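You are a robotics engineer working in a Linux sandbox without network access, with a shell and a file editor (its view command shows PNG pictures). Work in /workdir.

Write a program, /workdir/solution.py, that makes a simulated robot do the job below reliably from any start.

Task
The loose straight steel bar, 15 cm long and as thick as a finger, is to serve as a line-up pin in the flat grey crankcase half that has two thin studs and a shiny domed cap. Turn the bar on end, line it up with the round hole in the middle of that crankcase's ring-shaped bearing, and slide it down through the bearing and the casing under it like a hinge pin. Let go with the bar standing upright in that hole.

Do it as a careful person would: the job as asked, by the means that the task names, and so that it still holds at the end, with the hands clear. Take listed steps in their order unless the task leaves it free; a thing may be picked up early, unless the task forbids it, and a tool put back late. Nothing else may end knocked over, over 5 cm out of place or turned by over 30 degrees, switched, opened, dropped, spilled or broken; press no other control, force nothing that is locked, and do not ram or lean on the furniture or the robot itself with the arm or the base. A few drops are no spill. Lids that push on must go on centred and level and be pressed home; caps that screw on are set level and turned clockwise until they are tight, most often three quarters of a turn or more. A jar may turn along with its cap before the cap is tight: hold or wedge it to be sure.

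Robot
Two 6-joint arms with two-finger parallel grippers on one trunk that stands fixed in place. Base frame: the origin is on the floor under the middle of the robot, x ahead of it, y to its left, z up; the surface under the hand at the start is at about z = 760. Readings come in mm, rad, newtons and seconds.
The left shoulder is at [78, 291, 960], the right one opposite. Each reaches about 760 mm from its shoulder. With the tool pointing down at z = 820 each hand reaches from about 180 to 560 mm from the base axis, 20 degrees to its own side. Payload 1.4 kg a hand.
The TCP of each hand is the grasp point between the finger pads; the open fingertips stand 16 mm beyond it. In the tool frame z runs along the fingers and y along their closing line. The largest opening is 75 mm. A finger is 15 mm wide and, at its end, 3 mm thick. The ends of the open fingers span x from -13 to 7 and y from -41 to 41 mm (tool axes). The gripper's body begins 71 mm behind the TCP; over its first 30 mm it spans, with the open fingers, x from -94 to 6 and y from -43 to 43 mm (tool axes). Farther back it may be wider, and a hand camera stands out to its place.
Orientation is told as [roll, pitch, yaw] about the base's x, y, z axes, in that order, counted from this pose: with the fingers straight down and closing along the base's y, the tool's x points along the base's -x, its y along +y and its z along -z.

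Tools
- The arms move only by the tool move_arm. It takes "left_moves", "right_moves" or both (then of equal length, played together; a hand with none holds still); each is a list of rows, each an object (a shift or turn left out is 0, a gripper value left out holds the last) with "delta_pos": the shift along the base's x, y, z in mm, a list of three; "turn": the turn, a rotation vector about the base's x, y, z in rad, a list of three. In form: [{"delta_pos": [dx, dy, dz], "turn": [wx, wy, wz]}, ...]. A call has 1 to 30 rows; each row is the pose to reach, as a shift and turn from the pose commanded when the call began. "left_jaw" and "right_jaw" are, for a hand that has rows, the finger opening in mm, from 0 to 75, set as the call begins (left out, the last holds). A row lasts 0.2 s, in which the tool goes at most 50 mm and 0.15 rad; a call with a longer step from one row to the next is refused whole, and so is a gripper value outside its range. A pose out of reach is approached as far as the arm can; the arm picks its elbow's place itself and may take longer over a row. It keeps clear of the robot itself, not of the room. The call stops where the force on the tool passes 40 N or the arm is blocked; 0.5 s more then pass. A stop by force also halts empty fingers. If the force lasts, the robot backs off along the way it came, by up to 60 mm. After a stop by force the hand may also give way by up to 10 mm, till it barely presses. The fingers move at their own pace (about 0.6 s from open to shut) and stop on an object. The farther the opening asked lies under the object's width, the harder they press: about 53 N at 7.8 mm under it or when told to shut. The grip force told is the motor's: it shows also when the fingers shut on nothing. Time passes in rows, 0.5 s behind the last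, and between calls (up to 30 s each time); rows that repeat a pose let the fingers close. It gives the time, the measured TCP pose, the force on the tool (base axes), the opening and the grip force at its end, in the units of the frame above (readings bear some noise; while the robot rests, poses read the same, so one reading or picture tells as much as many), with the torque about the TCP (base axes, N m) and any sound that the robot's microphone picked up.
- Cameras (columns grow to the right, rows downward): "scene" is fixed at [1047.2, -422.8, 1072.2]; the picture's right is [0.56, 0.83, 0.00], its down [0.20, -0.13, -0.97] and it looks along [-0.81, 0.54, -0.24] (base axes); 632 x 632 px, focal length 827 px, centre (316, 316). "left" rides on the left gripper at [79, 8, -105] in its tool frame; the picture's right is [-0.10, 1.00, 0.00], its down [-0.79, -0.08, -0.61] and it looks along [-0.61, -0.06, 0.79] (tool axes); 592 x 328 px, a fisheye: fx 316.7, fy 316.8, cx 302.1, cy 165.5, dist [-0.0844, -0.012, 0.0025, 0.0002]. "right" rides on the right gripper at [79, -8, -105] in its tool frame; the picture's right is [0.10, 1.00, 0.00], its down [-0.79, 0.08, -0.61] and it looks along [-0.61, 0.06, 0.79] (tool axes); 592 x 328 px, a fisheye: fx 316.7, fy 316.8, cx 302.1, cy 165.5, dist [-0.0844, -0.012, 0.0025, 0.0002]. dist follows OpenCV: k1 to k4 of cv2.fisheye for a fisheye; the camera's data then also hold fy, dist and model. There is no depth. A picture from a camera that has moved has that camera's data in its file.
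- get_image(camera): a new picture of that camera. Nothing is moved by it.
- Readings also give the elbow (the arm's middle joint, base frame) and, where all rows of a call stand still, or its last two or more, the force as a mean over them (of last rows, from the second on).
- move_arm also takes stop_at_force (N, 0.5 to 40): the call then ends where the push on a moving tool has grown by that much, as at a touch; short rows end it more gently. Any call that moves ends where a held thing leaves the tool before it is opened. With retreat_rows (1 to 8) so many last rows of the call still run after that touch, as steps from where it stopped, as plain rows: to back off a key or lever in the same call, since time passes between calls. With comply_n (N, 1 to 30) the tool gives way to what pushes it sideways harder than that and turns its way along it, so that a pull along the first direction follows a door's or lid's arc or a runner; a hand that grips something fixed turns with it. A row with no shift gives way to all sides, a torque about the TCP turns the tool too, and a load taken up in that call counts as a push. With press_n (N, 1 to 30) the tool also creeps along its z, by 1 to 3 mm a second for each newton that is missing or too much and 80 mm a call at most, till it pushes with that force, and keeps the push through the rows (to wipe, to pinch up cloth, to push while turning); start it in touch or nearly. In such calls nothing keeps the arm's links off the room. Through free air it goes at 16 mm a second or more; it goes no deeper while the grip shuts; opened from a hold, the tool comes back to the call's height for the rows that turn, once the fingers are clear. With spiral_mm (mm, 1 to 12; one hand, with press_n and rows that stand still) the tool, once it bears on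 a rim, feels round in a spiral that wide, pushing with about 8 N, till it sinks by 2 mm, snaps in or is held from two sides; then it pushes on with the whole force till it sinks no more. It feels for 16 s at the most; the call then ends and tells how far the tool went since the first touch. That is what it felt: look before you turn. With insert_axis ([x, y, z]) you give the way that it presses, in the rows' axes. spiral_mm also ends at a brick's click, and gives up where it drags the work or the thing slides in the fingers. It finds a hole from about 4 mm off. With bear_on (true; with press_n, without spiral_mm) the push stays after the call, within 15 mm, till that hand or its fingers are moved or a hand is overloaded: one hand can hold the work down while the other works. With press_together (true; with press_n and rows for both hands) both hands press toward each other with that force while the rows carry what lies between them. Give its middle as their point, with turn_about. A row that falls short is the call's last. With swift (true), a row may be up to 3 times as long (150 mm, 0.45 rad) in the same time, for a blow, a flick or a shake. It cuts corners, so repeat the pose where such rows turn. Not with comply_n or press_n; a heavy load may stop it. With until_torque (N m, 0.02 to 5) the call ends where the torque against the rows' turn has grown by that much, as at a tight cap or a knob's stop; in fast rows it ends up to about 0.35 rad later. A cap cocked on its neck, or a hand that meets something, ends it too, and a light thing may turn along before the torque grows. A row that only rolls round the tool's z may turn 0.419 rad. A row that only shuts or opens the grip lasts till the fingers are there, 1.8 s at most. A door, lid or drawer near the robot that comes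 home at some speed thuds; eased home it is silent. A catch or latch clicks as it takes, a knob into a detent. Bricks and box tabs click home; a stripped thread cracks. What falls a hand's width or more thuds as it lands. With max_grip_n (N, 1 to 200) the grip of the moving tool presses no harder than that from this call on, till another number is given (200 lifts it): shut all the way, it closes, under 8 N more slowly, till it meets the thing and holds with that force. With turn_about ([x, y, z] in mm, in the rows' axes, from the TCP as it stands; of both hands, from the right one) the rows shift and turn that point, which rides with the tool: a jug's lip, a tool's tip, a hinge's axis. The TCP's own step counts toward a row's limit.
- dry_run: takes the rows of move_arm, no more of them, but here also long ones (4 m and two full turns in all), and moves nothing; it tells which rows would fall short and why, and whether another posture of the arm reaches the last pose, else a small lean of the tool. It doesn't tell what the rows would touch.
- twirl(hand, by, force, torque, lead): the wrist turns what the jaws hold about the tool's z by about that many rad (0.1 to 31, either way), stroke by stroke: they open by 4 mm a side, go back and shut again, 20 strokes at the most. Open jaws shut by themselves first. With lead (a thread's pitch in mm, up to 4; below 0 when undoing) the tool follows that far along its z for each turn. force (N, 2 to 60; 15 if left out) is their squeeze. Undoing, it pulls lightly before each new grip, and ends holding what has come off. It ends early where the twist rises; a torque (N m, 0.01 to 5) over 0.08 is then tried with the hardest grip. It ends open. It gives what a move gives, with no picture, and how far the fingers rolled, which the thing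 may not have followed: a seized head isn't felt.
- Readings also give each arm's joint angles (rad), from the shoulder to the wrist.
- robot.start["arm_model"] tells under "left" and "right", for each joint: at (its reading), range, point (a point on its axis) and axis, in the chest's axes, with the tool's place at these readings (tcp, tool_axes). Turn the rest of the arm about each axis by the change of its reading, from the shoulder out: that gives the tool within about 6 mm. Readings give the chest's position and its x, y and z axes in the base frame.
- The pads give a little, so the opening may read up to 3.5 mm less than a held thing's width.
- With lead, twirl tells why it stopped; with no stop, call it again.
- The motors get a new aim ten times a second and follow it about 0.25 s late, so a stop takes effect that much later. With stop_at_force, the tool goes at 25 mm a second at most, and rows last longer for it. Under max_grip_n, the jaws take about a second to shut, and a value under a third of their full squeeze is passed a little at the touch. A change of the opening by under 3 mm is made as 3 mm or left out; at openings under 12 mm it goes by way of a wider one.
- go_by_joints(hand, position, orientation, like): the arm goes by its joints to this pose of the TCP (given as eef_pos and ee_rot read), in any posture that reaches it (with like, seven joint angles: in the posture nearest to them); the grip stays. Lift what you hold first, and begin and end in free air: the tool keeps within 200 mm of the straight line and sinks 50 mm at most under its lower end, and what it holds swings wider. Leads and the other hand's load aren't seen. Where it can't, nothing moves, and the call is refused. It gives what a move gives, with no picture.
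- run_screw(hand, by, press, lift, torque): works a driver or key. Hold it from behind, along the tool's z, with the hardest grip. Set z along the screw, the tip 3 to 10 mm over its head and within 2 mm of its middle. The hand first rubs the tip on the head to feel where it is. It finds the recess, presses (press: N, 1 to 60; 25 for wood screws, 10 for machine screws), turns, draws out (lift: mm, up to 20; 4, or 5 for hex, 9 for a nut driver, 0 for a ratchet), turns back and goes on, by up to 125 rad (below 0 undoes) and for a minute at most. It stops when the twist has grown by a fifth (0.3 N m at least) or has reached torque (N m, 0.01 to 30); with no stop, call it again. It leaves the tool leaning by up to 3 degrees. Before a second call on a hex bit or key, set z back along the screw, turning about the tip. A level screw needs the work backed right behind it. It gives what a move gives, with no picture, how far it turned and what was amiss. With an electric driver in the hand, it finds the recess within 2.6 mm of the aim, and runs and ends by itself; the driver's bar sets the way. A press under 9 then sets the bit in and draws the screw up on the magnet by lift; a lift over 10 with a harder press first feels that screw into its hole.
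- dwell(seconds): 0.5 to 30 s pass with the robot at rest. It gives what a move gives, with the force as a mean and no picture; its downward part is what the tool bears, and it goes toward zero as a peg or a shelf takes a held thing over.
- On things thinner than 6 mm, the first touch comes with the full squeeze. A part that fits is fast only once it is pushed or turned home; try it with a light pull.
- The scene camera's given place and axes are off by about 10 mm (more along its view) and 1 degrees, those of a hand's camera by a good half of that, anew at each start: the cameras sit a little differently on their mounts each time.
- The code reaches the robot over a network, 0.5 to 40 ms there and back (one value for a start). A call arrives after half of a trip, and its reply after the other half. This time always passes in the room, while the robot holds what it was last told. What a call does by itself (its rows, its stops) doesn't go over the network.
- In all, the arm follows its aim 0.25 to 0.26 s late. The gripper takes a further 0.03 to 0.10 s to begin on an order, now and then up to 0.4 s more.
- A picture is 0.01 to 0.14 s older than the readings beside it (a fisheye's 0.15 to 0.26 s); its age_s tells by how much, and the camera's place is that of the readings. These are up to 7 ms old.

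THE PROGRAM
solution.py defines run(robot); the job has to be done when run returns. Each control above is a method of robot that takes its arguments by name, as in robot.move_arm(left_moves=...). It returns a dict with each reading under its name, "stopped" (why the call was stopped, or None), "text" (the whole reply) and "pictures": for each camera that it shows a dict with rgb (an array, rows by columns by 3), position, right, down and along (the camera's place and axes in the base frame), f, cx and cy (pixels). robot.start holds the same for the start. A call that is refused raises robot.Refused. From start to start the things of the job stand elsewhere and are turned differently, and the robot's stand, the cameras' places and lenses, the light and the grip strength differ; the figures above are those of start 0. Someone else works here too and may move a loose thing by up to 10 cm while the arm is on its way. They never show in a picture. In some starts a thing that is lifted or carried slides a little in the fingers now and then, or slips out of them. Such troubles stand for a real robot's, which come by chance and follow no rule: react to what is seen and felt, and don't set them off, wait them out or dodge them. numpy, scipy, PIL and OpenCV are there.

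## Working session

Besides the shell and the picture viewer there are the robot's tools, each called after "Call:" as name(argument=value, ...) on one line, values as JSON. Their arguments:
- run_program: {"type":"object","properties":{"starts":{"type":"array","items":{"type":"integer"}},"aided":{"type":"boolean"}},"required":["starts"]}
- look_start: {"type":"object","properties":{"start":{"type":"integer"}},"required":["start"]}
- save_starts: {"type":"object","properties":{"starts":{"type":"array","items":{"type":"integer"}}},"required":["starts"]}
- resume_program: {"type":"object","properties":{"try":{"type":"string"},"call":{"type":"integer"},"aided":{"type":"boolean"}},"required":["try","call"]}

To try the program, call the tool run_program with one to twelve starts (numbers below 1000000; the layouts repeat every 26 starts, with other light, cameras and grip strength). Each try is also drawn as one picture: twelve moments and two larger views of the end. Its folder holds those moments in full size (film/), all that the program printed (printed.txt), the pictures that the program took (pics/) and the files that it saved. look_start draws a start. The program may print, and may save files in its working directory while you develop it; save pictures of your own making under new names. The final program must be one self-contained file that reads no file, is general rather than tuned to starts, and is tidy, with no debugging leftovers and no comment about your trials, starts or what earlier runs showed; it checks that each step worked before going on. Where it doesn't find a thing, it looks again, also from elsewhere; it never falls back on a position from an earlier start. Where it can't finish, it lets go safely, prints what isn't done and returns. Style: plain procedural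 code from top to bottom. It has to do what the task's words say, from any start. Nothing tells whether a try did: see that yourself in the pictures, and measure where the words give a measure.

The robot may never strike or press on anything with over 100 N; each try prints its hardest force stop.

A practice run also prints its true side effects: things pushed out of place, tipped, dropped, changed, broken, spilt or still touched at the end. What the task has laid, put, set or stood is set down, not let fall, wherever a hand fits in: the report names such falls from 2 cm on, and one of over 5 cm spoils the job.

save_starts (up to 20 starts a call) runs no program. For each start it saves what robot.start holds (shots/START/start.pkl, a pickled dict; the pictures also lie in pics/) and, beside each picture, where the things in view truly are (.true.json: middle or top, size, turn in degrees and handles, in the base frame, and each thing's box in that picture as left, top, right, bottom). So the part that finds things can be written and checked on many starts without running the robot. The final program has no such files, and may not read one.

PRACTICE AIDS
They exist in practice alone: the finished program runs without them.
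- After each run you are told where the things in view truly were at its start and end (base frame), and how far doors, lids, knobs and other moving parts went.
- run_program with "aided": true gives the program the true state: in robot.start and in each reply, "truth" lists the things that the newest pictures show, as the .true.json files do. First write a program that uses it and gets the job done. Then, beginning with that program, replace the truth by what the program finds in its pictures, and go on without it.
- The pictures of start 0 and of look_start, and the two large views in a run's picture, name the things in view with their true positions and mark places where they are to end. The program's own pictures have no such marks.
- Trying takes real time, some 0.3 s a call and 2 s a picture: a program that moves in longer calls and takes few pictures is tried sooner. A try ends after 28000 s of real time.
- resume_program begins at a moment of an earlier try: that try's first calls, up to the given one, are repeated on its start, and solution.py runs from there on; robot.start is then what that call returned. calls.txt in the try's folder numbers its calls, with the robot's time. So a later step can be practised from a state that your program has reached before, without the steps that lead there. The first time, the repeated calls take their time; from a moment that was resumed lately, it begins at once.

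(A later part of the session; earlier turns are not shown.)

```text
truly, at the end (base frame, mm): extension bar middle [609.0, -61.0, 835.0], turned 140.0 degrees; gear cluster middle [630.0, 200.0, 805.0], turned -90.0 degrees
truly, parts that move: selector wheel turns from -36 (shut) to 36 (open) degrees: 0 at the start, 0 to 0 on the way, 0 at the end; roller lever turns from 0 (shut) to 18 (open) degrees: 0.1 at the start, 0.1 to 0.1 on the way, 0.1 at the end
1.3, -75.3, -0.5] 56.7 p[563.0, -185.6, 953.0] F[-8.1, -0.5, -2.5] w75.0 0.0  
  # shot 16 right ['measure_bar', 'set_in_bore'] [([605.0, -57.0, 897.0], 109.0, 92, [821.0, 972.0])]
expected [[605.4, -55.8, 822.3], [606.3, -55.9, 972.3]]
over the bore: 2.5 mm off its middle, leaning 0.4 degrees
  | 102.8 l 2 d[1.7, 0.1, 5.9] 0.4 p[600.1, -53.5, 952.5] F[-4.1, 3.0, -2.0] w10.4 55.0  
  | 103.7 l 2 d[0.2, 0.3, -14.0] 0.0 p[601.4, -54.9, 954.6] F[0.9, -0.1, 0.7] w10.4 55.0  
  | 104.7 l 2 d[0.0, 0.0, -14.0] 0.0 p[601.1, -53.8, 942.1] F[1.4, -0.4, 1.3] w10.4 55.3  
  | 105.6 l 2 d[-1.7, 1.2, -14.0] 0.0 p[598.3, -52.7, 926.2] F[0.3, -0.7, 1.5] w10.4 55.0  
  | 106.5 l 2 d[-0.0, 0.6, -14.0] 0.0 p[599.0, -52.6, 913.4] F[-1.2, 0.0, 1.4] w10.4 55.6  
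  | 107.4 l 2 d[-0.5, 0.5, -14.0] 0.0 p[598.4, -52.3, 899.5] F[0.6, -0.2, 1.2] w10.4 54.8  
  | 108.2 l 1 d[-0.1, 0.3, -6.2] 0.0 p[599.0, -52.1, 892.9] F[3.6, -2.4, 0.4] w10.4 55.0  
  | 108.9 l 1 d[-0.4, 0.3, -4.0] 0.0 p[599.0, -52.3, 889.4] F[0.8, 0.0, 1.2] w10.4 55.2  
  | 109.6 l 1 d[-0.6, 0.5, -4.0] 0.0 p[597.5, -51.5, 884.6] F[0.2, -1.5, 1.1] w10.4 54.7  
  | 110.4 l 1 d[0.5, -0.1, -4.0] 0.0 p[598.8, -52.6, 884.1] F[-1.0, 0.5, 1.1] w10.4 55.3  
  | 111.1 l 1 d[0.0, 0.0, -4.0] 0.0 p[599.8, -53.0, 884.1] F[2.2, -0.9, 1.9] w10.4 55.4  
  | 111.8 l 1 d[0.0, 0.0, -4.0] 0.0 p[600.1, -53.5, 883.6] F[-2.8, 1.5, 3.3] w10.4 55.3  
rest -1.442960497398417
  # shot 17 right ['measure_bar', 'set_in_bore'] [([608.0, -59.0, 835.0], 131.0, 94, [759.0, 911.0])]
  | 116.0 r 18 d[-81.3, 75.3, 0.5] 56.7 p[482.3, -112.2, 943.9] F[4.4, 0.4, 0.4] w75.0 0.0  
  # shot 18 right ['measure_bar', 'set_in_bore'] [([608.0, -59.0, 835.0], 131.0, 94, [759.0, 911.0])]
expected [[611.2, -60.4, 758.6], [606.5, -57.1, 908.4]]
  | 118.4 l 5 d[0.0, 0.0, 0.0] 0.0 p[600.2, -53.6, 884.3] F[0.8, 0.1, 0.4] w54.9 0.0  
  | 120.3 l 7 d[-67.0, 43.7, 35.0] 0.0 p[533.5, -9.2, 901.5] F[3.7, -2.5, -1.5] w54.9 0.0  
  | 124.8 l 20 d[-243.6, 359.5, 40.0] 83.4 p[288.1, 349.9, 948.3] F[-3.0, -1.6, -1.1] w75.0 0.1  
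  # shot 19 right ['measure_bar', 'set_in_bore'] [([609.0, -61.0, 835.0], 140.0, 92, [759.0, 910.0])]
  | 129.0 r 18 d[81.3, -75.3, -0.5] 56.7 p[562.3, -186.0, 952.1] F[-5.9, -0.8, -1.2] w75.0 0.1  
  # shot 20 right ['measure_bar', 'set_in_bore'] [([609.0, -61.0, 835.0], 140.0, 92, [759.0, 910.0])]
expected [[607.0, -57.0, 760.0], [607.0, -57.0, 910.0]]
  | 133.0 r 17 d[-273.3, -163.2, 1.5] 91.3 p[292.9, -349.4, 949.7] F[3.6, -0.2, 0.7] w75.0 0.0  
cpu 1

start 6: the program ran to its end; ended at 148 s after 111 calls; force stops 0; side effects: none; picture: runs/008_start6/film.png
truly, at the start (base frame, mm): extension bar middle [434.0, 237.0, 769.0], turned 147.0 degrees; stator seat on the outer side of the flywheel side top [707.0, -7.0, 777.0], turned -90.0 degrees; spark plug middle [450.0, 750.0, 810.0], turned -70.0 degrees; cylinder head middle [450.0, 750.0, 782.0], turned -70.0 degrees
truly, at the end (base frame, mm): extension bar middle [708.0, -3.0, 835.0], turned 141.0 degrees
truly, parts that move: selector wheel turns from -36 (shut) to 36 (open) degrees: 0 at the start, 0 to 0 on the way, 0 at the end; roller lever turns from 0 (shut) to 18 (open) degrees: 0.1 at the start, 0.1 to 0.1 on the way, 0.1 at the end
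3.0, -1.3] w10.2 51.9  
  # shot 17 right ['measure_bar', 'set_in_bore'] [([708.0, -7.0, 902.0], 98.0, 90, [826.0, 977.0])]
  | 122.8 r 18 d[-79.7, 92.2, 0.0] 50.0 p[596.1, -82.4, 944.0] F[-1.8, -2.3, 0.3] w75.0 0.0  ['right hand out of reach, approached as far as the arm can: row 11 (row 11: the arm would meet the other arm; short by 8.0 mm and 0.052 rad)']
  # shot 18 right ['measure_bar', 'set_in_bore'] [([709.0, -6.0, 902.0], 97.0, 90, [827.0, 977.0])]
expected [[707.9, -7.7, 827.9], [708.2, -7.6, 977.9]]
over the bore: 2.1 mm off its middle, leaning 0.1 degrees
  | 123.7 l 2 d[-2.1, -1.0, 1.0] 0.1 p[698.5, -6.2, 956.3] F[0.1, 0.4, -1.3] w10.2 52.2  
  | 124.7 l 2 d[-2.1, -0.8, 0.9] 0.1 p[698.5, -6.2, 956.3] F[-0.3, 1.4, -1.4] w10.2 51.3  
  | 125.6 l 2 d[-2.1, -0.6, 0.9] 0.0 p[698.5, -6.2, 956.3] F[-0.3, 0.5, 0.0] w10.2 51.8  
  | 126.5 l 2 d[-2.1, -0.6, 0.9] 0.0 p[698.5, -6.2, 956.3] F[-0.5, 1.5, -1.3] w10.2 52.0  
  | 127.3 l 2 d[-1.2, -0.4, -14.0] 0.0 p[698.5, -6.2, 956.3] F[-0.2, 1.8, -1.1] w10.2 52.4  ['left hand out of reach, approached as far as the arm can: row 1 (row 1: the arm would meet the other arm; short by 7.0 mm and 0.0 rad)']
  | 128.0 l 2 d[0.0, 0.0, -14.0] 0.0 p[698.5, -6.2, 956.3] F[-1.1, 1.3, -1.0] w10.2 52.2  ['left hand out of reach, approached as far as the arm can: row 1 (row 1: the arm would meet the other arm; short by 6.0 mm and 0.0 rad)']
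rest 67.11930262430576
  # shot 19 right ['measure_bar', 'set_in_bore'] [([709.0, -6.0, 902.0], 99.0, 90, [827.0, 977.0])]
  | 131.2 r 13 d[51.9, -56.1, -2.6] 35.1 p[643.6, -128.3, 930.4] F[-3.6, -0.8, -1.2] w75.0 0.1  
  # shot 20 right ['measure_bar', 'set_in_bore'] [([710.0, -4.0, 902.0], 114.0, 90, [826.0, 977.0])]
expected [[709.1, -6.4, 827.1], [709.1, -6.1, 977.1]]
  | 132.9 l 5 d[0.0, 0.0, 0.0] 0.0 p[700.9, -7.0, 962.4] F[0.5, 0.1, -1.4] w54.9 0.0  
  | 134.9 l 7 d[-72.3, 34.3, 35.0] 0.0 p[629.7, 26.4, 996.8] F[6.5, -2.8, -0.1] w54.9 0.1  
  | 139.4 l 20 d[-326.0, 327.5, -26.4] 84.2 p[301.8, 350.7, 980.0] F[-1.9, -1.9, -0.8] w74.7 0.1  
  # shot 21 right ['measure_bar', 'set_in_bore'] [([708.0, -3.0, 835.0], 141.0, 92, [759.0, 910.0])]
  | 143.6 r 18 d[-79.7, 92.2, 0.0] 50.0 p[565.0, -37.3, 939.2] F[-0.6, -0.8, 0.8] w75.0 0.0  
  # shot 22 right ['measure_bar', 'set_in_bore'] [([708.0, -3.0, 835.0], 141.0, 92, [759.0, 910.0])]
expected [[707.0, -7.0, 760.0], [707.0, -7.0, 910.0]]
  | 147.6 r 17 d[-278.3, -303.6, 8.6] 75.6 p[289.9, -342.1, 941.5] F[4.1, 0.2, 0.9] w75.0 0.0  
cpu 1

start 10: the program ran to its end; ended at 114 s after 70 calls; force stops 0; side effects: none; picture: runs/008_start10/film.png
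truly, at the start (base frame, mm): extension bar middle [492.0, 102.0, 769.0], turned -116.0 degrees; stator seat on the outer side of the flywheel side top [657.0, -107.0, 777.0], turned -90.0 degrees; domed hub cap middle [652.0, -212.0, 798.0], turned -90.0 degrees; flywheel side crankcase middle [630.0, -150.0, 789.0], turned -90.0 degrees; gear cluster middle [680.0, 150.0, 805.0], turned -90.0 degrees; steel strap middle [727.0, -219.0, 819.0], turned -45.0 degrees
truly, at the end (base frame, mm): extension bar middle [543.0, -35.0, 784.0], turned 122.0 degrees; stator seat on the outer side of the flywheel side top [657.0, -107.0, 777.0], turned -90.0 degrees; domed hub cap middle [652.0, -212.0, 798.0], turned -90.0 degrees
truly, parts that move: selector wheel turns from -36 (shut) to 36 (open) degrees: 0 at the start, 0 to 0 on the way, 0 at the end; roller lever turns from 0 (shut) to 18 (open) degrees: 0.1 at the start, 0.1 to 0.1 on the way, 0.1 at the end
ore'] [([670.0, -92.0, 916.0], -172.0, 84, [840.0, 992.0])]
expected [[661.8, -110.5, 840.3], [657.6, -107.7, 990.2]]
over the bore: 20.3 mm off its middle, leaning 1.9 degrees
  | 81.6 l 3 d[-11.4, -16.1, -12.2] 1.9 p[642.3, -85.7, 970.3] F[-2.3, 7.6, 0.4] w10.1 55.2  
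  # shot 16 right ['measure_bar', 'set_in_bore'] [([671.0, -88.0, 915.0], -166.0, 85, [839.0, 992.0])]
  | 86.0 r 19 d[68.0, -82.5, -1.7] 64.1 p[594.4, -229.3, 951.6] F[-3.4, 0.2, -0.5] w74.9 0.1  
  # shot 17 right ['measure_bar', 'set_in_bore'] [([652.0, -116.0, 914.0], -169.0, 85, [838.0, 990.0])]
expected [[670.6, -90.4, 839.1], [667.1, -89.2, 989.1]]
over the bore: 10.1 mm off its middle, leaning 1.4 degrees
  | 87.0 l 2 d[6.3, 8.6, -10.4] 1.4 p[626.0, -106.8, 948.6] F[-4.3, 2.8, -0.5] w10.1 54.5  
  # shot 18 right ['measure_bar', 'set_in_bore'] [([647.0, -116.0, 890.0], -155.0, 88, [814.0, 966.0])]
  | 91.4 r 19 d[-68.0, 82.5, 1.7] 64.1 p[515.1, -164.9, 935.8] F[5.2, -2.0, 0.5] w74.9 0.1  
  # shot 19 right ['measure_bar', 'set_in_bore'] [([665.0, -88.0, 890.0], -152.0, 88, [814.0, 966.0])]
expected [[648.3, -111.4, 817.4], [651.1, -113.2, 967.3]]
over the bore: 21.0 mm off its middle, leaning 1.3 degrees
  | 92.5 l 3 d[-9.1, -18.3, 12.5] 1.3 p[640.3, -88.5, 952.2] F[-2.1, 8.6, -2.2] w10.1 55.1  
  | 93.5 l 2 d[-3.0, -3.0, -14.0] 0.0 p[642.1, -90.7, 953.5] F[6.4, 3.7, 0.9] w10.1 55.4  
rest 60.43309554303687
  # shot 20 right ['measure_bar', 'set_in_bore'] [([670.0, -91.0, 895.0], -156.0, 87, [819.0, 971.0])]
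  | 97.9 r 19 d[68.0, -82.5, -1.7] 64.1 p[594.1, -229.8, 951.1] F[-7.6, -0.4, -2.9] w74.9 0.1  
  # shot 21 right ['measure_bar', 'set_in_bore'] [([644.0, -128.0, 894.0], -158.0, 87, [818.0, 970.0])]
expected [[669.2, -91.8, 820.4], [667.9, -92.4, 970.4]]
  | 99.9 l 5 d[0.0, 0.0, 0.0] 0.0 p[621.4, -122.9, 956.5] F[0.8, 0.7, 0.5] w54.6 0.0  
  | 101.8 l 7 d[-66.1, 45.1, 35.0] 0.0 p[555.3, -83.5, 982.8] F[3.8, -4.1, 0.2] w54.6 0.0  
  | 106.5 l 21 d[-265.3, 427.8, -41.5] 87.1 p[287.7, 344.8, 950.4] F[-1.5, -0.4, -0.2] w74.5 0.0  
  # shot 22 right ['measure_bar', 'set_in_bore'] [([543.0, -35.0, 784.0], 122.0, 145, [751.0, 817.0])]
  | 110.9 r 19 d[-68.0, 82.5, 1.7] 64.1 p[527.7, -148.7, 943.3] F[5.9, 0.6, 1.7] w74.9 0.1  
  # shot 23 right ['measure_bar', 'set_in_bore'] [([543.0, -35.0, 784.0], 122.0, 145, [751.0, 817.0])]
expected [[657.0, -107.0, 760.0], [657.0, -107.0, 910.0]]
  | 114.3 r 14 d[-236.9, -202.1, 1.0] 35.8 p[292.6, -350.2, 949.2] F[2.9, 0.6, 0.5] w74.9 0.0  
cpu 1

start 11: the program ran to its end; ended at 157 s after 95 calls; force stops 0; side effects: none; picture: runs/008_start11/film.png
truly, at the start (base frame, mm): extension bar middle [405.0, 46.0, 769.0], turned -156.0 degrees; stator seat on the outer side of the flywheel side top [707.0, -107.0, 777.0], turned -90.0 degrees; domed hub cap middle [702.0, -212.0, 798.0], turned -90.0 degrees; flywheel side crankcase middle [680.0, -150.0, 789.0], turned -90.0 degrees; gear cluster middle [730.0, 150.0, 805.0], turned -90.0 degrees
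truly, at the end (base frame, mm): extension bar middle [709.0, -105.0, 835.0], turned 99.0 degrees
truly, parts that move: selector wheel turns from -36 (shut) to 36 (open) degrees: 0 at the start, 0 to 0 on the way, 0 at the end; roller lever turns from 0 (shut) to 18 (open) degrees: 0.1 at the start, 0.1 to 0.1 on the way, 0.1 at the end; lever roller turns from 0 (shut) to 360 (open) degrees: 0.1 at the start, 0.1 to 0.1 on the way, 0.1 at the end
'measure_bar', 'set_in_bore'] [([706.0, -106.0, 901.0], 15.0, 91, [825.0, 977.0])]
expected [[706.9, -107.6, 826.3], [707.3, -106.9, 976.3]]
over the bore: 1.3 mm off its middle, leaning 0.3 degrees
  | 121.1 r 2 d[0.8, -1.4, 1.9] 0.3 p[696.8, -112.3, 974.4] F[-3.5, 0.0, -1.7] w10.2 55.0  
  | 122.0 r 2 d[0.6, 0.1, -14.0] 0.0 p[700.4, -111.6, 975.5] F[-2.5, -0.1, 0.7] w10.2 55.1  
  | 123.0 r 2 d[0.0, 0.0, -14.0] 0.0 p[699.2, -112.0, 956.6] F[-3.8, -0.6, -0.2] w10.2 55.0  
  | 123.9 r 2 d[-2.1, -0.4, -14.0] 0.0 p[697.9, -112.4, 943.6] F[1.3, 0.2, 1.0] w10.2 55.1  
  | 124.8 r 2 d[-1.6, -0.3, -14.0] 0.0 p[696.5, -112.9, 930.4] F[0.1, 0.3, 1.7] w10.2 54.5  
  | 125.8 r 2 d[-0.6, 0.1, -14.0] 0.0 p[695.8, -112.7, 916.9] F[2.8, 2.0, 1.2] w10.2 54.5  
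  | 126.5 r 1 d[-0.4, -0.1, -4.0] 0.0 p[695.2, -113.1, 913.0] F[0.4, 0.6, 0.3] w10.2 55.1  
  | 127.2 r 1 d[0.1, 0.2, -4.0] 0.0 p[694.6, -112.7, 908.0] F[1.2, 0.6, 1.7] w10.2 55.0  
  | 128.0 r 1 d[0.5, -0.1, -4.0] 0.0 p[695.8, -112.5, 907.0] F[0.2, 0.3, 1.5] w10.2 54.8  
  | 128.7 r 1 d[0.0, 0.0, -4.0] 0.0 p[697.2, -112.6, 907.1] F[1.6, 0.9, 1.5] w10.2 54.8  
  | 129.4 r 1 d[0.0, 0.0, -4.0] 0.0 p[698.5, -111.9, 906.9] F[2.4, 0.9, 1.9] w10.2 55.0  
rest -0.4024141131704937
  # shot 14 left ['measure_bar', 'set_in_bore'] [([711.0, -106.0, 835.0], 14.0, 90, [760.0, 911.0])]
  | 136.0 l 30 d[-75.4, -49.2, 0.5] 141.3 p[586.6, -3.8, 915.0] F[7.8, -2.7, 0.8] w74.9 0.1  
  | 136.7 l 1 d[0.0, 0.0, 0.0] 0.0 p[586.6, -3.8, 914.9] F[8.1, -3.5, 0.9] w74.9 0.0  
  # shot 15 left ['measure_bar', 'set_in_bore'] [([711.0, -106.0, 835.0], 14.0, 90, [760.0, 911.0])]
expected [[714.0, -104.9, 759.6], [708.0, -105.9, 909.5]]
  | 138.5 r 5 d[0.0, 0.0, 0.0] 0.0 p[698.7, -111.8, 906.5] F[-1.0, 0.0, 2.3] w54.5 0.1  
  | 140.4 r 7 d[-76.7, -22.9, 35.0] 0.0 p[622.2, -134.8, 926.0] F[4.2, 2.3, -1.0] w54.5 0.0  
  | 144.6 r 18 d[-332.6, -213.2, 17.0] 76.5 p[288.9, -349.8, 948.9] F[-0.1, 0.6, -0.6] w74.6 0.0  
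  # shot 16 left ['measure_bar', 'set_in_bore'] [([709.0, -105.0, 835.0], 99.0, 92, [759.0, 910.0])]
  | 151.1 l 30 d[75.4, 49.2, -0.5] 141.3 p[661.5, 43.5, 915.8] F[16.0, -5.5, 1.3] w74.9 0.1  
  | 151.8 l 1 d[0.0, 0.0, 0.0] 0.0 p[661.7, 44.0, 915.2] F[9.1, -2.9, 0.5] w74.9 0.1  
  # shot 17 left ['measure_bar', 'set_in_bore'] [([709.0, -105.0, 835.0], 99.0, 92, [759.0, 910.0])]
expected [[707.0, -107.0, 760.0], [707.0, -107.0, 910.0]]
  | 157.4 l 25 d[-372.6, 305.4, 24.7] 136.4 p[291.5, 349.3, 948.7] F[3.1, 0.6, 0.1] w74.9 0.1  
cpu 1

start 13: the program ran to its end; ended at 138 s after 90 calls; force stops 0; side effects: none; picture: runs/008_start13/film.png
truly, at the start (base frame, mm): extension bar middle [429.0, 29.0, 769.0], turned -100.0 degrees; stator seat on the outer side of the flywheel side top [657.0, -57.0, 777.0], turned -90.0 degrees; domed hub cap middle [652.0, -162.0, 798.0], turned -90.0 degrees; flywheel side crankcase middle [630.0, -100.0, 789.0], turned -90.0 degrees; steel strap middle [727.0, -169.0, 819.0], turned -45.0 degrees; gear cluster middle [680.0, 200.0, 805.0], turned -90.0 degrees
truly, at the end (base frame, mm): extension bar middle [662.0, -56.0, 835.0], turned -131.0 degrees; stator seat on the outer side of the flywheel side top [657.0, -57.0, 777.0], turned -90.0 degrees; spark plug middle [400.0, 700.0, 810.0], turned -70.0 degrees; cylinder head middle [400.0, 700.0, 782.0], turned -70.0 degrees; domed hub cap middle [652.0, -162.0, 798.0], turned -90.0 degrees; gear cluster middle [680.0, 200.0, 805.0], turned -90.0 degrees
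truly, parts that move: lever roller turns from 0 (shut) to 360 (open) degrees: 0.1 at the start, 0.1 to 0.1 on the way, 0.1 at the end; selector wheel turns from -36 (shut) to 36 (open) degrees: 0 at the start, 0 to 0 on the way, 0 at the end; roller lever turns from 0 (shut) to 18 (open) degrees: 0.1 at the start, 0.1 to 0.1 on the way, 0.1 at the end
, 'set_in_bore'] [([658.0, -58.0, 904.0], -97.0, 91, [829.0, 980.0])]
  | 103.2 l 25 d[72.0, 53.9, -2.9] 107.2 p[613.5, 79.6, 933.0] F[0.5, -0.2, -1.1] w74.9 0.1  
  # shot 13 left ['measure_bar', 'set_in_bore'] [([658.0, -58.0, 904.0], -96.0, 91, [829.0, 980.0])]
expected [[656.9, -57.6, 829.0], [657.7, -57.5, 979.0]]
over the bore: 1.2 mm off its middle, leaning 0.3 degrees
  | 104.2 r 2 d[-0.3, 0.6, -14.0] 0.0 p[656.8, -62.7, 930.0] F[0.1, -0.2, 1.8] w10.2 58.1  
  | 105.1 r 2 d[-1.4, 0.3, -14.0] 0.0 p[655.8, -63.1, 916.3] F[-2.6, -0.5, 1.8] w10.2 58.0  
  | 106.0 r 2 d[-0.7, 0.6, -14.0] 0.0 p[655.1, -61.9, 901.3] F[0.6, 0.6, 1.7] w10.2 58.3  
  | 106.9 r 2 d[-0.2, -0.0, -14.0] 0.0 p[655.6, -62.0, 887.9] F[-0.3, -0.5, 0.7] w10.2 57.8  
  | 107.7 r 1 d[-0.6, -0.0, -6.9] 0.0 p[654.5, -61.2, 881.9] F[-0.8, -1.1, 1.8] w10.2 57.6  
  | 108.4 r 1 d[-0.1, -0.5, -4.0] 0.0 p[654.5, -62.7, 877.3] F[0.7, 0.3, 1.6] w10.2 58.0  
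  | 109.1 r 1 d[0.1, 0.4, -4.0] 0.0 p[654.2, -62.0, 873.9] F[-1.0, -0.9, 1.9] w10.2 58.7  
  | 109.8 r 1 d[0.4, 0.0, -4.0] 0.0 p[655.3, -61.4, 871.9] F[-2.3, -1.7, 1.4] w10.2 58.0  
  | 110.5 r 1 d[-0.9, -0.6, -4.0] 0.0 p[656.7, -61.3, 871.9] F[-0.8, 1.0, 1.5] w10.2 57.8  
  | 111.2 r 1 d[0.0, 0.0, -4.0] 0.0 p[657.8, -60.6, 871.3] F[0.8, 0.5, 3.4] w10.2 58.5  
rest -1.5328828550882463
  # shot 14 left ['measure_bar', 'set_in_bore'] [([662.0, -57.0, 835.0], -132.0, 92, [759.0, 911.0])]
  | 116.8 l 25 d[-72.0, -53.9, 2.9] 107.2 p[544.4, 28.2, 939.5] F[-0.2, 0.0, -2.1] w74.9 0.1  
  # shot 15 left ['measure_bar', 'set_in_bore'] [([662.0, -56.0, 835.0], -132.0, 92, [759.0, 911.0])]
expected [[663.0, -54.4, 758.5], [659.6, -55.9, 908.4]]
  | 118.7 r 5 d[0.0, 0.0, 0.0] 0.0 p[658.4, -60.4, 871.6] F[0.3, -0.4, 1.8] w54.8 0.1  
  | 120.7 r 7 d[-74.1, -30.2, 35.0] 0.0 p[582.7, -90.8, 891.4] F[4.0, 1.0, -1.2] w54.8 0.0  
  | 121.8 r 3 d[0.0, 0.0, 11.6] 0.0 p[582.3, -91.4, 904.2] F[0.5, 0.7, -2.0] w54.8 0.1  
  | 126.1 r 19 d[-292.8, -258.0, 40.0] 78.4 p[290.2, -349.2, 950.6] F[-2.3, 1.1, -1.9] w74.9 0.2  
  # shot 16 left ['measure_bar', 'set_in_bore'] [([662.0, -56.0, 835.0], -131.0, 92, [759.0, 911.0])]
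  | 131.7 l 25 d[72.0, 53.9, -2.9] 107.2 p[615.8, 78.2, 934.0] F[7.0, -2.5, 1.3] w74.9 0.1  
  # shot 17 left ['measure_bar', 'set_in_bore'] [([662.0, -56.0, 835.0], -131.0, 92, [759.0, 911.0])]
expected [[657.0, -57.0, 760.0], [657.0, -57.0, 910.0]]
  | 137.6 l 27 d[-326.1, 270.0, 7.5] 122.5 p[292.3, 351.0, 948.5] F[3.5, -0.5, 1.1] w74.9 0.0  
cpu 1

start 17: the program ran to its end; ended at 122 s after 84 calls; force stops 0; side effects: none; picture: runs/008_start17/film.png
truly, at the start (base frame, mm): extension bar middle [538.0, 271.0, 769.0], turned 129.0 degrees; stator seat on the outer side of the flywheel side top [707.0, -7.0, 777.0], turned -90.0 degrees; gear cluster middle [730.0, 250.0, 805.0], turned -90.0 degrees
truly, at the end (base frame, mm): extension bar middle [711.0, -10.0, 835.0], turned 159.0 degrees; stator seat on the outer side of the flywheel side top [707.0, -7.0, 777.0], turned -90.0 degrees
truly, parts that move: roller lever turns from 0 (shut) to 18 (open) degrees: 0.1 at the start, 0.1 to 0.1 on the way, 0.1 at the end; selector wheel turns from -36 (shut) to 36 (open) degrees: 0 at the start, 0 to 0 on the way, 0 at the end
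would meet the other arm; short by 10.0 mm and 0.07 rad)']
  # shot 11 right ['measure_bar', 'set_in_bore'] [([704.0, -3.0, 914.0], 150.0, 93, [838.0, 990.0])]
expected [[701.7, -2.5, 843.3], [704.3, -5.2, 993.3]]
over the bore: 6.9 mm off its middle, leaning 1.4 degrees
  | 92.8 l 2 d[2.1, -3.1, -11.3] 1.4 p[696.5, -1.4, 962.8] F[-5.2, 2.4, 1.3] w10.3 54.9  ['left hand out of reach, approached as far as the arm can: row 1 (row 1: the arm would meet the other arm; short by 5.0 mm and 0.017 rad)']
  | 93.7 l 2 d[0.0, -1.3, -8.3] 0.6 p[697.3, -3.0, 955.4] F[1.2, 0.2, 0.7] w10.3 55.5  
  | 94.7 l 2 d[-0.5, 0.4, -14.0] 0.0 p[696.8, -2.2, 941.9] F[1.6, -1.2, 1.1] w10.3 54.8  
  | 95.6 l 2 d[-0.3, -0.0, -14.0] 0.0 p[696.0, -2.0, 929.4] F[-4.0, 2.7, 1.9] w10.3 54.2  
  | 96.5 l 2 d[0.2, -0.1, -14.0] 0.0 p[697.1, -2.6, 913.0] F[0.3, -0.3, -0.2] w10.3 55.3  
  | 97.5 l 2 d[-0.2, 0.2, -14.0] 0.0 p[696.5, -2.7, 898.8] F[2.1, -0.4, 1.6] w10.3 55.6  
  | 98.2 l 1 d[0.0, 0.3, -4.3] 0.0 p[696.4, -2.5, 895.1] F[4.2, -1.4, 1.2] w10.3 55.5  
  | 98.9 l 1 d[-0.1, 0.2, -4.0] 0.0 p[695.9, -1.8, 890.1] F[-5.9, 3.0, 2.7] w10.3 55.2  
  | 99.7 l 1 d[0.4, -0.3, -4.0] 0.0 p[696.0, -2.0, 886.8] F[-4.0, 3.2, 1.2] w10.3 54.9  
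  | 100.4 l 1 d[0.3, -0.1, -4.0] 0.0 p[697.1, -2.4, 886.4] F[-5.4, 2.6, 1.9] w10.3 55.1  
  | 101.1 l 1 d[0.0, 0.0, -4.0] 0.0 p[697.9, -1.8, 885.8] F[-9.6, 4.1, 4.9] w10.3 55.2  
rest -0.5931728620323611
  # shot 12 right ['measure_bar', 'set_in_bore'] [([709.0, -7.0, 835.0], 145.0, 95, [759.0, 911.0])]
  | 104.5 r 14 d[57.4, -65.8, -4.4] 36.4 p[646.8, -136.6, 932.7] F[1.9, 0.7, 0.2] w75.0 0.1  
  # shot 13 right ['measure_bar', 'set_in_bore'] [([709.0, -7.0, 835.0], 145.0, 95, [759.0, 911.0])]
expected [[709.8, -7.2, 759.4], [708.2, -5.9, 909.4]]
  | 106.9 l 5 d[0.0, 0.0, 0.0] 0.0 p[697.4, -2.7, 886.6] F[0.1, 1.1, 0.7] w54.5 0.2  
  | 108.8 l 7 d[-72.3, 34.3, 35.0] 0.0 p[628.0, 30.3, 907.4] F[4.8, -1.2, -1.3] w54.5 0.1  
  | 113.4 l 20 d[-336.9, 321.9, 38.2] 84.8 p[288.5, 350.3, 954.0] F[-1.8, -1.3, -1.7] w75.0 0.0  
  # shot 14 right ['measure_bar', 'set_in_bore'] [([711.0, -10.0, 835.0], 159.0, 92, [759.0, 910.0])]
  | 117.6 r 18 d[-79.1, 92.4, 0.0] 50.0 p[568.4, -46.6, 932.1] F[5.3, 3.5, 1.1] w75.0 0.0  
  # shot 15 right ['measure_bar', 'set_in_bore'] [([711.0, -10.0, 835.0], 159.0, 92, [759.0, 910.0])]
expected [[707.0, -7.0, 760.0], [707.0, -7.0, 910.0]]
  | 121.6 r 17 d[-278.4, -304.3, 8.4] 75.8 p[291.4, -348.3, 945.8] F[3.1, 0.4, 1.4] w75.0 0.0  
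cpu 1

start 18: the program ran to its end; ended at 147 s after 89 calls; force stops 0; side effects: none; picture: runs/008_start18/film.png
truly, at the start (base frame, mm): extension bar middle [428.0, 59.0, 769.0], turned 134.0 degrees; stator seat on the outer side of the flywheel side top [707.0, -107.0, 777.0], turned -90.0 degrees; gear cluster middle [730.0, 150.0, 805.0], turned -90.0 degrees
truly, at the end (base frame, mm): extension bar middle [708.0, -107.0, 835.0], turned -159.0 degrees
truly, parts that move: selector wheel turns from -36 (shut) to 36 (open) degrees: 0 at the start, 0 to 0 on the way, 0 at the end; roller lever turns from 0 (shut) to 18 (open) degrees: 0.1 at the start, 0.1 to 0.1 on the way, 0.1 at the end

  | 109.8 r 4 d[-0.2, 3.9, -54.3] 1.2 p[694.7, -107.5, 917.6] F[3.6, 1.3, 1.4] w10.3 58.2  
  | 110.8 r 2 d[-1.5, -0.8, -3.9] 0.3 p[692.8, -108.1, 911.9] F[0.5, -0.5, 0.9] w10.3 57.9  
  | 111.7 r 2 d[0.4, 0.1, -14.0] 0.0 p[693.8, -108.0, 899.9] F[-0.7, -0.9, 1.1] w10.3 57.9  
  | 112.7 r 2 d[-0.5, -0.1, -14.0] 0.0 p[693.5, -108.8, 887.4] F[1.8, 0.3, 2.0] w10.3 58.1  
  | 113.6 r 2 d[-0.4, 0.4, -14.0] 0.0 p[693.1, -108.3, 872.2] F[-0.2, -0.4, 0.0] w10.3 58.1  
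  | 114.5 r 2 d[0.1, 0.1, -14.0] 0.0 p[692.9, -108.6, 856.9] F[-3.4, -1.0, 2.4] w10.3 58.1  
  | 115.3 r 1 d[0.2, 0.3, -4.0] 0.0 p[692.5, -108.4, 851.4] F[-3.5, -1.7, 2.0] w10.3 58.0  
  | 116.0 r 1 d[0.6, 0.2, -4.0] 0.0 p[692.4, -108.3, 846.3] F[-2.8, -1.0, 1.8] w10.3 57.7  
  | 116.8 r 1 d[0.7, 0.2, -4.0] 0.0 p[693.3, -108.0, 845.6] F[-3.8, -1.1, 1.7] w10.3 58.0  
  | 117.5 r 1 d[0.0, 0.0, -4.0] 0.0 p[694.4, -107.7, 845.2] F[-7.2, -1.8, 2.1] w10.3 57.8  
  | 118.2 r 1 d[0.0, 0.0, -4.0] 0.0 p[695.9, -107.3, 845.1] F[-5.7, -2.1, 3.1] w10.3 58.2  
  | 119.0 r 1 d[0.0, 0.0, -4.0] 0.0 p[697.6, -106.4, 844.3] F[-10.3, -3.5, 4.7] w10.3 57.9  
rest -0.8989093088611071
  # shot 12 left ['measure_bar', 'set_in_bore'] [([712.0, -105.0, 835.0], 28.0, 88, [760.0, 911.0])]
  | 125.5 l 30 d[75.5, 49.1, -0.4] 141.3 p[660.4, 41.9, 915.4] F[-1.0, -0.2, -1.1] w75.0 0.0  
  | 126.3 l 1 d[0.0, 0.0, 0.0] 0.0 p[660.5, 41.9, 915.7] F[3.8, -1.6, 0.3] w75.0 0.1  
  # shot 13 left ['measure_bar', 'set_in_bore'] [([712.0, -105.0, 835.0], 28.0, 88, [760.0, 911.0])]
expected [[714.3, -104.5, 759.1], [709.3, -105.7, 909.0]]
  | 128.2 r 5 d[0.0, 0.0, 0.0] 0.0 p[697.6, -106.7, 842.1] F[-4.6, 0.1, 1.6] w54.8 0.1  
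  | 130.2 r 7 d[-76.7, -22.9, 35.0] 0.0 p[619.1, -130.2, 862.4] F[4.6, 1.0, -2.2] w54.8 0.0  
  | 131.5 r 4 d[0.0, 0.0, 39.4] 0.0 p[616.8, -130.3, 898.9] F[-0.8, 0.0, -2.5] w54.8 0.1  
  | 135.7 r 18 d[-329.8, -221.6, 40.0] 76.0 p[289.4, -350.3, 948.7] F[-0.6, 1.6, -1.4] w74.8 0.0  
  # shot 14 left ['measure_bar', 'set_in_bore'] [([708.0, -107.0, 835.0], -159.0, 92, [759.0, 910.0])]
  | 142.2 l 30 d[-75.5, -49.1, 0.4] 141.3 p[586.0, -5.5, 914.0] F[7.8, -3.1, -1.1] w75.0 0.0  
  | 143.0 l 1 d[0.0, 0.0, 0.0] 0.0 p[586.0, -5.5, 914.0] F[8.0, -2.7, 0.3] w75.0 0.1  
  # shot 15 left ['measure_bar', 'set_in_bore'] [([708.0, -107.0, 835.0], -159.0, 92, [759.0, 910.0])]
expected [[707.0, -107.0, 760.0], [707.0, -107.0, 910.0]]
  | 147.4 l 19 d[-297.3, 354.7, 24.4] 46.2 p[292.1, 347.3, 950.5] F[1.4, -0.8, 0.9] w75.0 0.1  
cpu 1

start 22: the program crashed; ended at 21 s after 14 calls; force stops 0; side effects: none; picture: runs/008_start22/film.png
truly, at the start (base frame, mm): extension bar middle [370.0, -50.0, 769.0], turned 106.0 degrees; stator seat on the outer side of the flywheel side top [607.0, -57.0, 777.0], turned -90.0 degrees; domed hub cap middle [602.0, -162.0, 798.0], turned -90.0 degrees; flywheel side crankcase middle [580.0, -100.0, 789.0], turned -90.0 degrees; steel strap middle [677.0, -169.0, 819.0], turned -45.0 degrees; gear cluster middle [630.0, 200.0, 805.0], turned -90.0 degrees
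truly, at the end (base frame, mm): extension bar middle [445.0, -75.0, 767.0], turned 120.0 degrees; stator seat on the outer side of the flywheel side top [607.0, -57.0, 777.0], turned -90.0 degrees; domed hub cap middle [602.0, -162.0, 798.0], turned -90.0 degrees; flywheel side crankcase middle [580.0, -100.0, 789.0], turned -90.0 degrees; steel strap middle [677.0, -169.0, 819.0], turned -45.0 degrees; spark plug middle [350.0, 700.0, 810.0], turned -70.0 degrees; gear cluster middle [630.0, 200.0, 805.0], turned -90.0 degrees; cylinder head middle [350.0, 700.0, 782.0], turned -70.0 degrees
  | 4.0 l 17 d[25.7, 279.2, -18.2] 11.6 p[287.1, 348.5, 948.9] F[-2.0, -1.8, -0.8] w74.9 0.1  
  | 6.5 r 10 d[172.3, 66.0, 60.0] 35.2 p[505.4, -142.0, 1030.9] F[-6.5, -2.2, -2.7] w74.9 0.1  
  # shot 1 right ['find_case', 'run'] [([370.0, -50.0, 769.0], 106.0, 0, [760.0, 779.0])]
  # shot 2 scene ['true_bar', 'find_bar'] [([370.0, -50.0, 769.0], 106.0, 0, [760.0, 779.0])]
  | 9.6 r 13 d[-177.3, 62.3, -115.7] 63.4 p[330.8, -79.8, 912.1] F[1.9, 1.7, 0.9] w74.9 0.0  
  # shot 3 right ['true_bar', 'find_bar'] [([370.0, -50.0, 769.0], 106.0, 0, [760.0, 779.0])]
namespace(hand='right', station=120.0, facing=1, slant=np.float64(0.24434609527920614), tip=0, merit=np.float64(0.21858407346410208))
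  | 13.2 r 15 d[26.6, 76.3, -19.3] 73.8 p[357.6, -4.3, 895.3] F[-2.5, -3.1, -0.5] w55.0 0.1  
  | 14.7 r 5 d[0.0, -0.0, -60.0] 0.0 p[358.3, -1.4, 838.0] F[-0.7, -0.5, 1.0] w55.0 0.0  
  | 15.6 r 2 d[-1.4, -2.8, -4.8] 0.0 p[355.6, -5.4, 829.6] F[1.2, 1.6, 1.2] w55.0 0.0  
  # shot 4 right ['true_bar', 'track_bar'] [([445.0, -75.0, 767.0], 120.0, 90, [756.0, 779.0])]
  # shot 5 scene ['true_bar', 'find_bar'] [([445.0, -75.0, 767.0], 120.0, 90, [756.0, 779.0])]
  | 17.1 r 5 d[0.0, 0.0, 61.7] 0.0 p[354.1, -7.8, 882.1] F[1.1, 0.9, -1.9] w55.0 0.1  
  | 21.2 r 18 d[45.7, -92.2, 20.5] 82.2 p[400.3, -99.1, 906.5] F[0.7, 0.9, -1.0] w74.9 0.0  
  # shot 6 right ['true_bar', 'find_bar'] [([445.0, -75.0, 767.0], 120.0, 90, [756.0, 779.0])]
namespace(hand='right', station=120.0, facing=1, slant=np.float64(0.3490658503988659), tip=0, merit=np.float64(-0.1510739014254655))
None None
Traceback (most recent call last):
  File "solution.py", line 532, in run
    _run(_Spy(robot))
    ~~~~^^^^^^^^^^^^^
  File "solution.py", line 503, in run
    if take(rig, case, grip, bar):
       ~~~~^^^^^^^^^^^^^^^^^^^^^^
  File "solution.py", line 386, in take
    hand = grip.hand
           ^^^^^^^^^
AttributeError: 'NoneType' object has no attribute 'hand'

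start 23: the program ran to its end; ended at 163 s after 114 calls; force stops 0; side effects: none; picture: runs/008_start23/film.png
truly, at the start (base frame, mm): extension bar middle [577.0, 166.0, 769.0], turned 24.0 degrees; gear cluster middle [730.0, 250.0, 805.0], turned -90.0 degrees
truly, at the end (base frame, mm): extension bar middle [710.0, -14.0, 835.0], turned -110.0 degrees; stator seat on the outer side of the flywheel side top [707.0, -7.0, 777.0], turned -90.0 degrees
truly, parts that move: selector wheel turns from -36 (shut) to 36 (open) degrees: 0 at the start, 0 to 0 on the way, 0 at the end; roller lever turns from 0 (shut) to 18 (open) degrees: 0.1 at the start, 0.1 to 0.1 on the way, 0.1 at the end
2], [707.8, -7.1, 977.2]]
over the bore: 1.1 mm off its middle, leaning 0.1 degrees
  | 132.5 l 2 d[0.1, 0.9, 2.0] 0.1 p[704.4, 3.2, 949.6] F[-3.9, 0.6, -0.4] w10.4 52.4  
  | 133.4 l 2 d[-0.4, 0.2, 2.0] 0.2 p[704.5, 3.2, 949.7] F[-5.1, 1.8, -1.3] w10.4 53.3  
  | 134.4 l 2 d[-0.7, 0.4, 1.9] 0.0 p[704.4, 3.3, 949.8] F[-3.1, 0.7, -0.2] w10.4 52.4  
  | 135.3 l 2 d[-0.4, 0.2, -14.0] 0.0 p[705.3, 2.9, 948.8] F[4.0, -3.1, 0.1] w10.4 52.9  
  | 136.2 l 2 d[0.0, 0.0, -14.0] 0.0 p[704.9, 4.3, 931.2] F[-0.3, -1.1, 0.8] w10.4 52.9  
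  | 137.1 l 2 d[-1.0, -0.2, -14.0] 0.0 p[703.4, 4.6, 918.1] F[0.5, -0.3, 1.5] w10.4 52.7  
  | 138.1 l 2 d[-0.4, -0.3, -14.0] 0.0 p[704.1, 4.5, 903.5] F[3.2, -1.3, 1.4] w10.4 52.7  
  | 139.0 l 2 d[-0.8, -0.2, -12.0] 0.0 p[703.3, 4.1, 891.4] F[-7.1, 2.1, 2.5] w10.4 52.9  
  | 139.7 l 1 d[-0.0, -0.1, -4.0] 0.0 p[703.6, 4.3, 887.6] F[0.2, 0.0, 1.4] w10.4 53.4  
  | 140.4 l 1 d[-0.2, -0.2, -4.0] 0.0 p[702.8, 3.8, 884.1] F[-0.7, -0.1, 1.1] w10.4 53.8  
  | 141.2 l 1 d[0.2, 0.1, -4.0] 0.0 p[704.0, 3.4, 882.9] F[-6.4, 2.7, 1.5] w10.4 52.7  
  | 141.9 l 1 d[0.0, 0.0, -4.0] 0.0 p[704.5, 2.7, 882.4] F[-1.2, -0.6, 2.4] w10.4 52.9  
  | 142.6 l 1 d[0.0, 0.0, -4.0] 0.0 p[705.3, 3.1, 882.4] F[-4.5, 2.3, 2.8] w10.4 52.6  
rest -0.9460802132867911
  # shot 20 right ['measure_bar', 'set_in_bore'] [([710.0, -7.0, 836.0], 107.0, 86, [760.0, 911.0])]
  | 146.0 r 18 d[-79.5, 92.3, 0.0] 50.0 p[577.7, -59.6, 942.8] F[-6.3, -5.5, -1.8] w74.9 0.1  ['right hand out of reach, approached as far as the arm can: row 14 (row 14: the arm would meet the other arm; short by 7.0 mm and 0.052 rad)']
  # shot 21 right ['measure_bar', 'set_in_bore'] [([710.0, -7.0, 836.0], 107.0, 86, [760.0, 911.0])]
expected [[711.6, -8.9, 759.1], [707.7, -7.0, 909.0]]
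  | 148.0 l 5 d[0.0, 0.0, 0.0] 0.0 p[705.4, 2.4, 883.3] F[-2.1, 1.2, 2.1] w54.7 0.0  
  | 149.9 l 7 d[-72.3, 34.3, 35.0] 0.0 p[633.1, 37.7, 900.4] F[5.1, -2.8, -2.0] w54.7 0.1  
  | 154.4 l 20 d[-342.8, 313.3, 40.5] 84.9 p[289.5, 350.4, 948.6] F[-3.9, -2.2, -2.1] w74.9 0.2  
  # shot 22 right ['measure_bar', 'set_in_bore'] [([710.0, -14.0, 835.0], -110.0, 92, [759.0, 910.0])]
  | 158.2 r 16 d[70.0, -78.8, -1.0] 43.2 p[646.8, -136.3, 933.0] F[6.1, 1.9, 0.4] w74.9 0.0  
  # shot 23 right ['measure_bar', 'set_in_bore'] [([710.0, -14.0, 835.0], -110.0, 92, [759.0, 910.0])]
expected [[707.0, -7.0, 760.0], [707.0, -7.0, 910.0]]
  | 163.2 r 22 d[-357.7, -211.6, 8.2] 120.6 p[292.6, -349.9, 944.4] F[2.6, 0.1, 1.2] w74.9 0.2  
cpu 1
```

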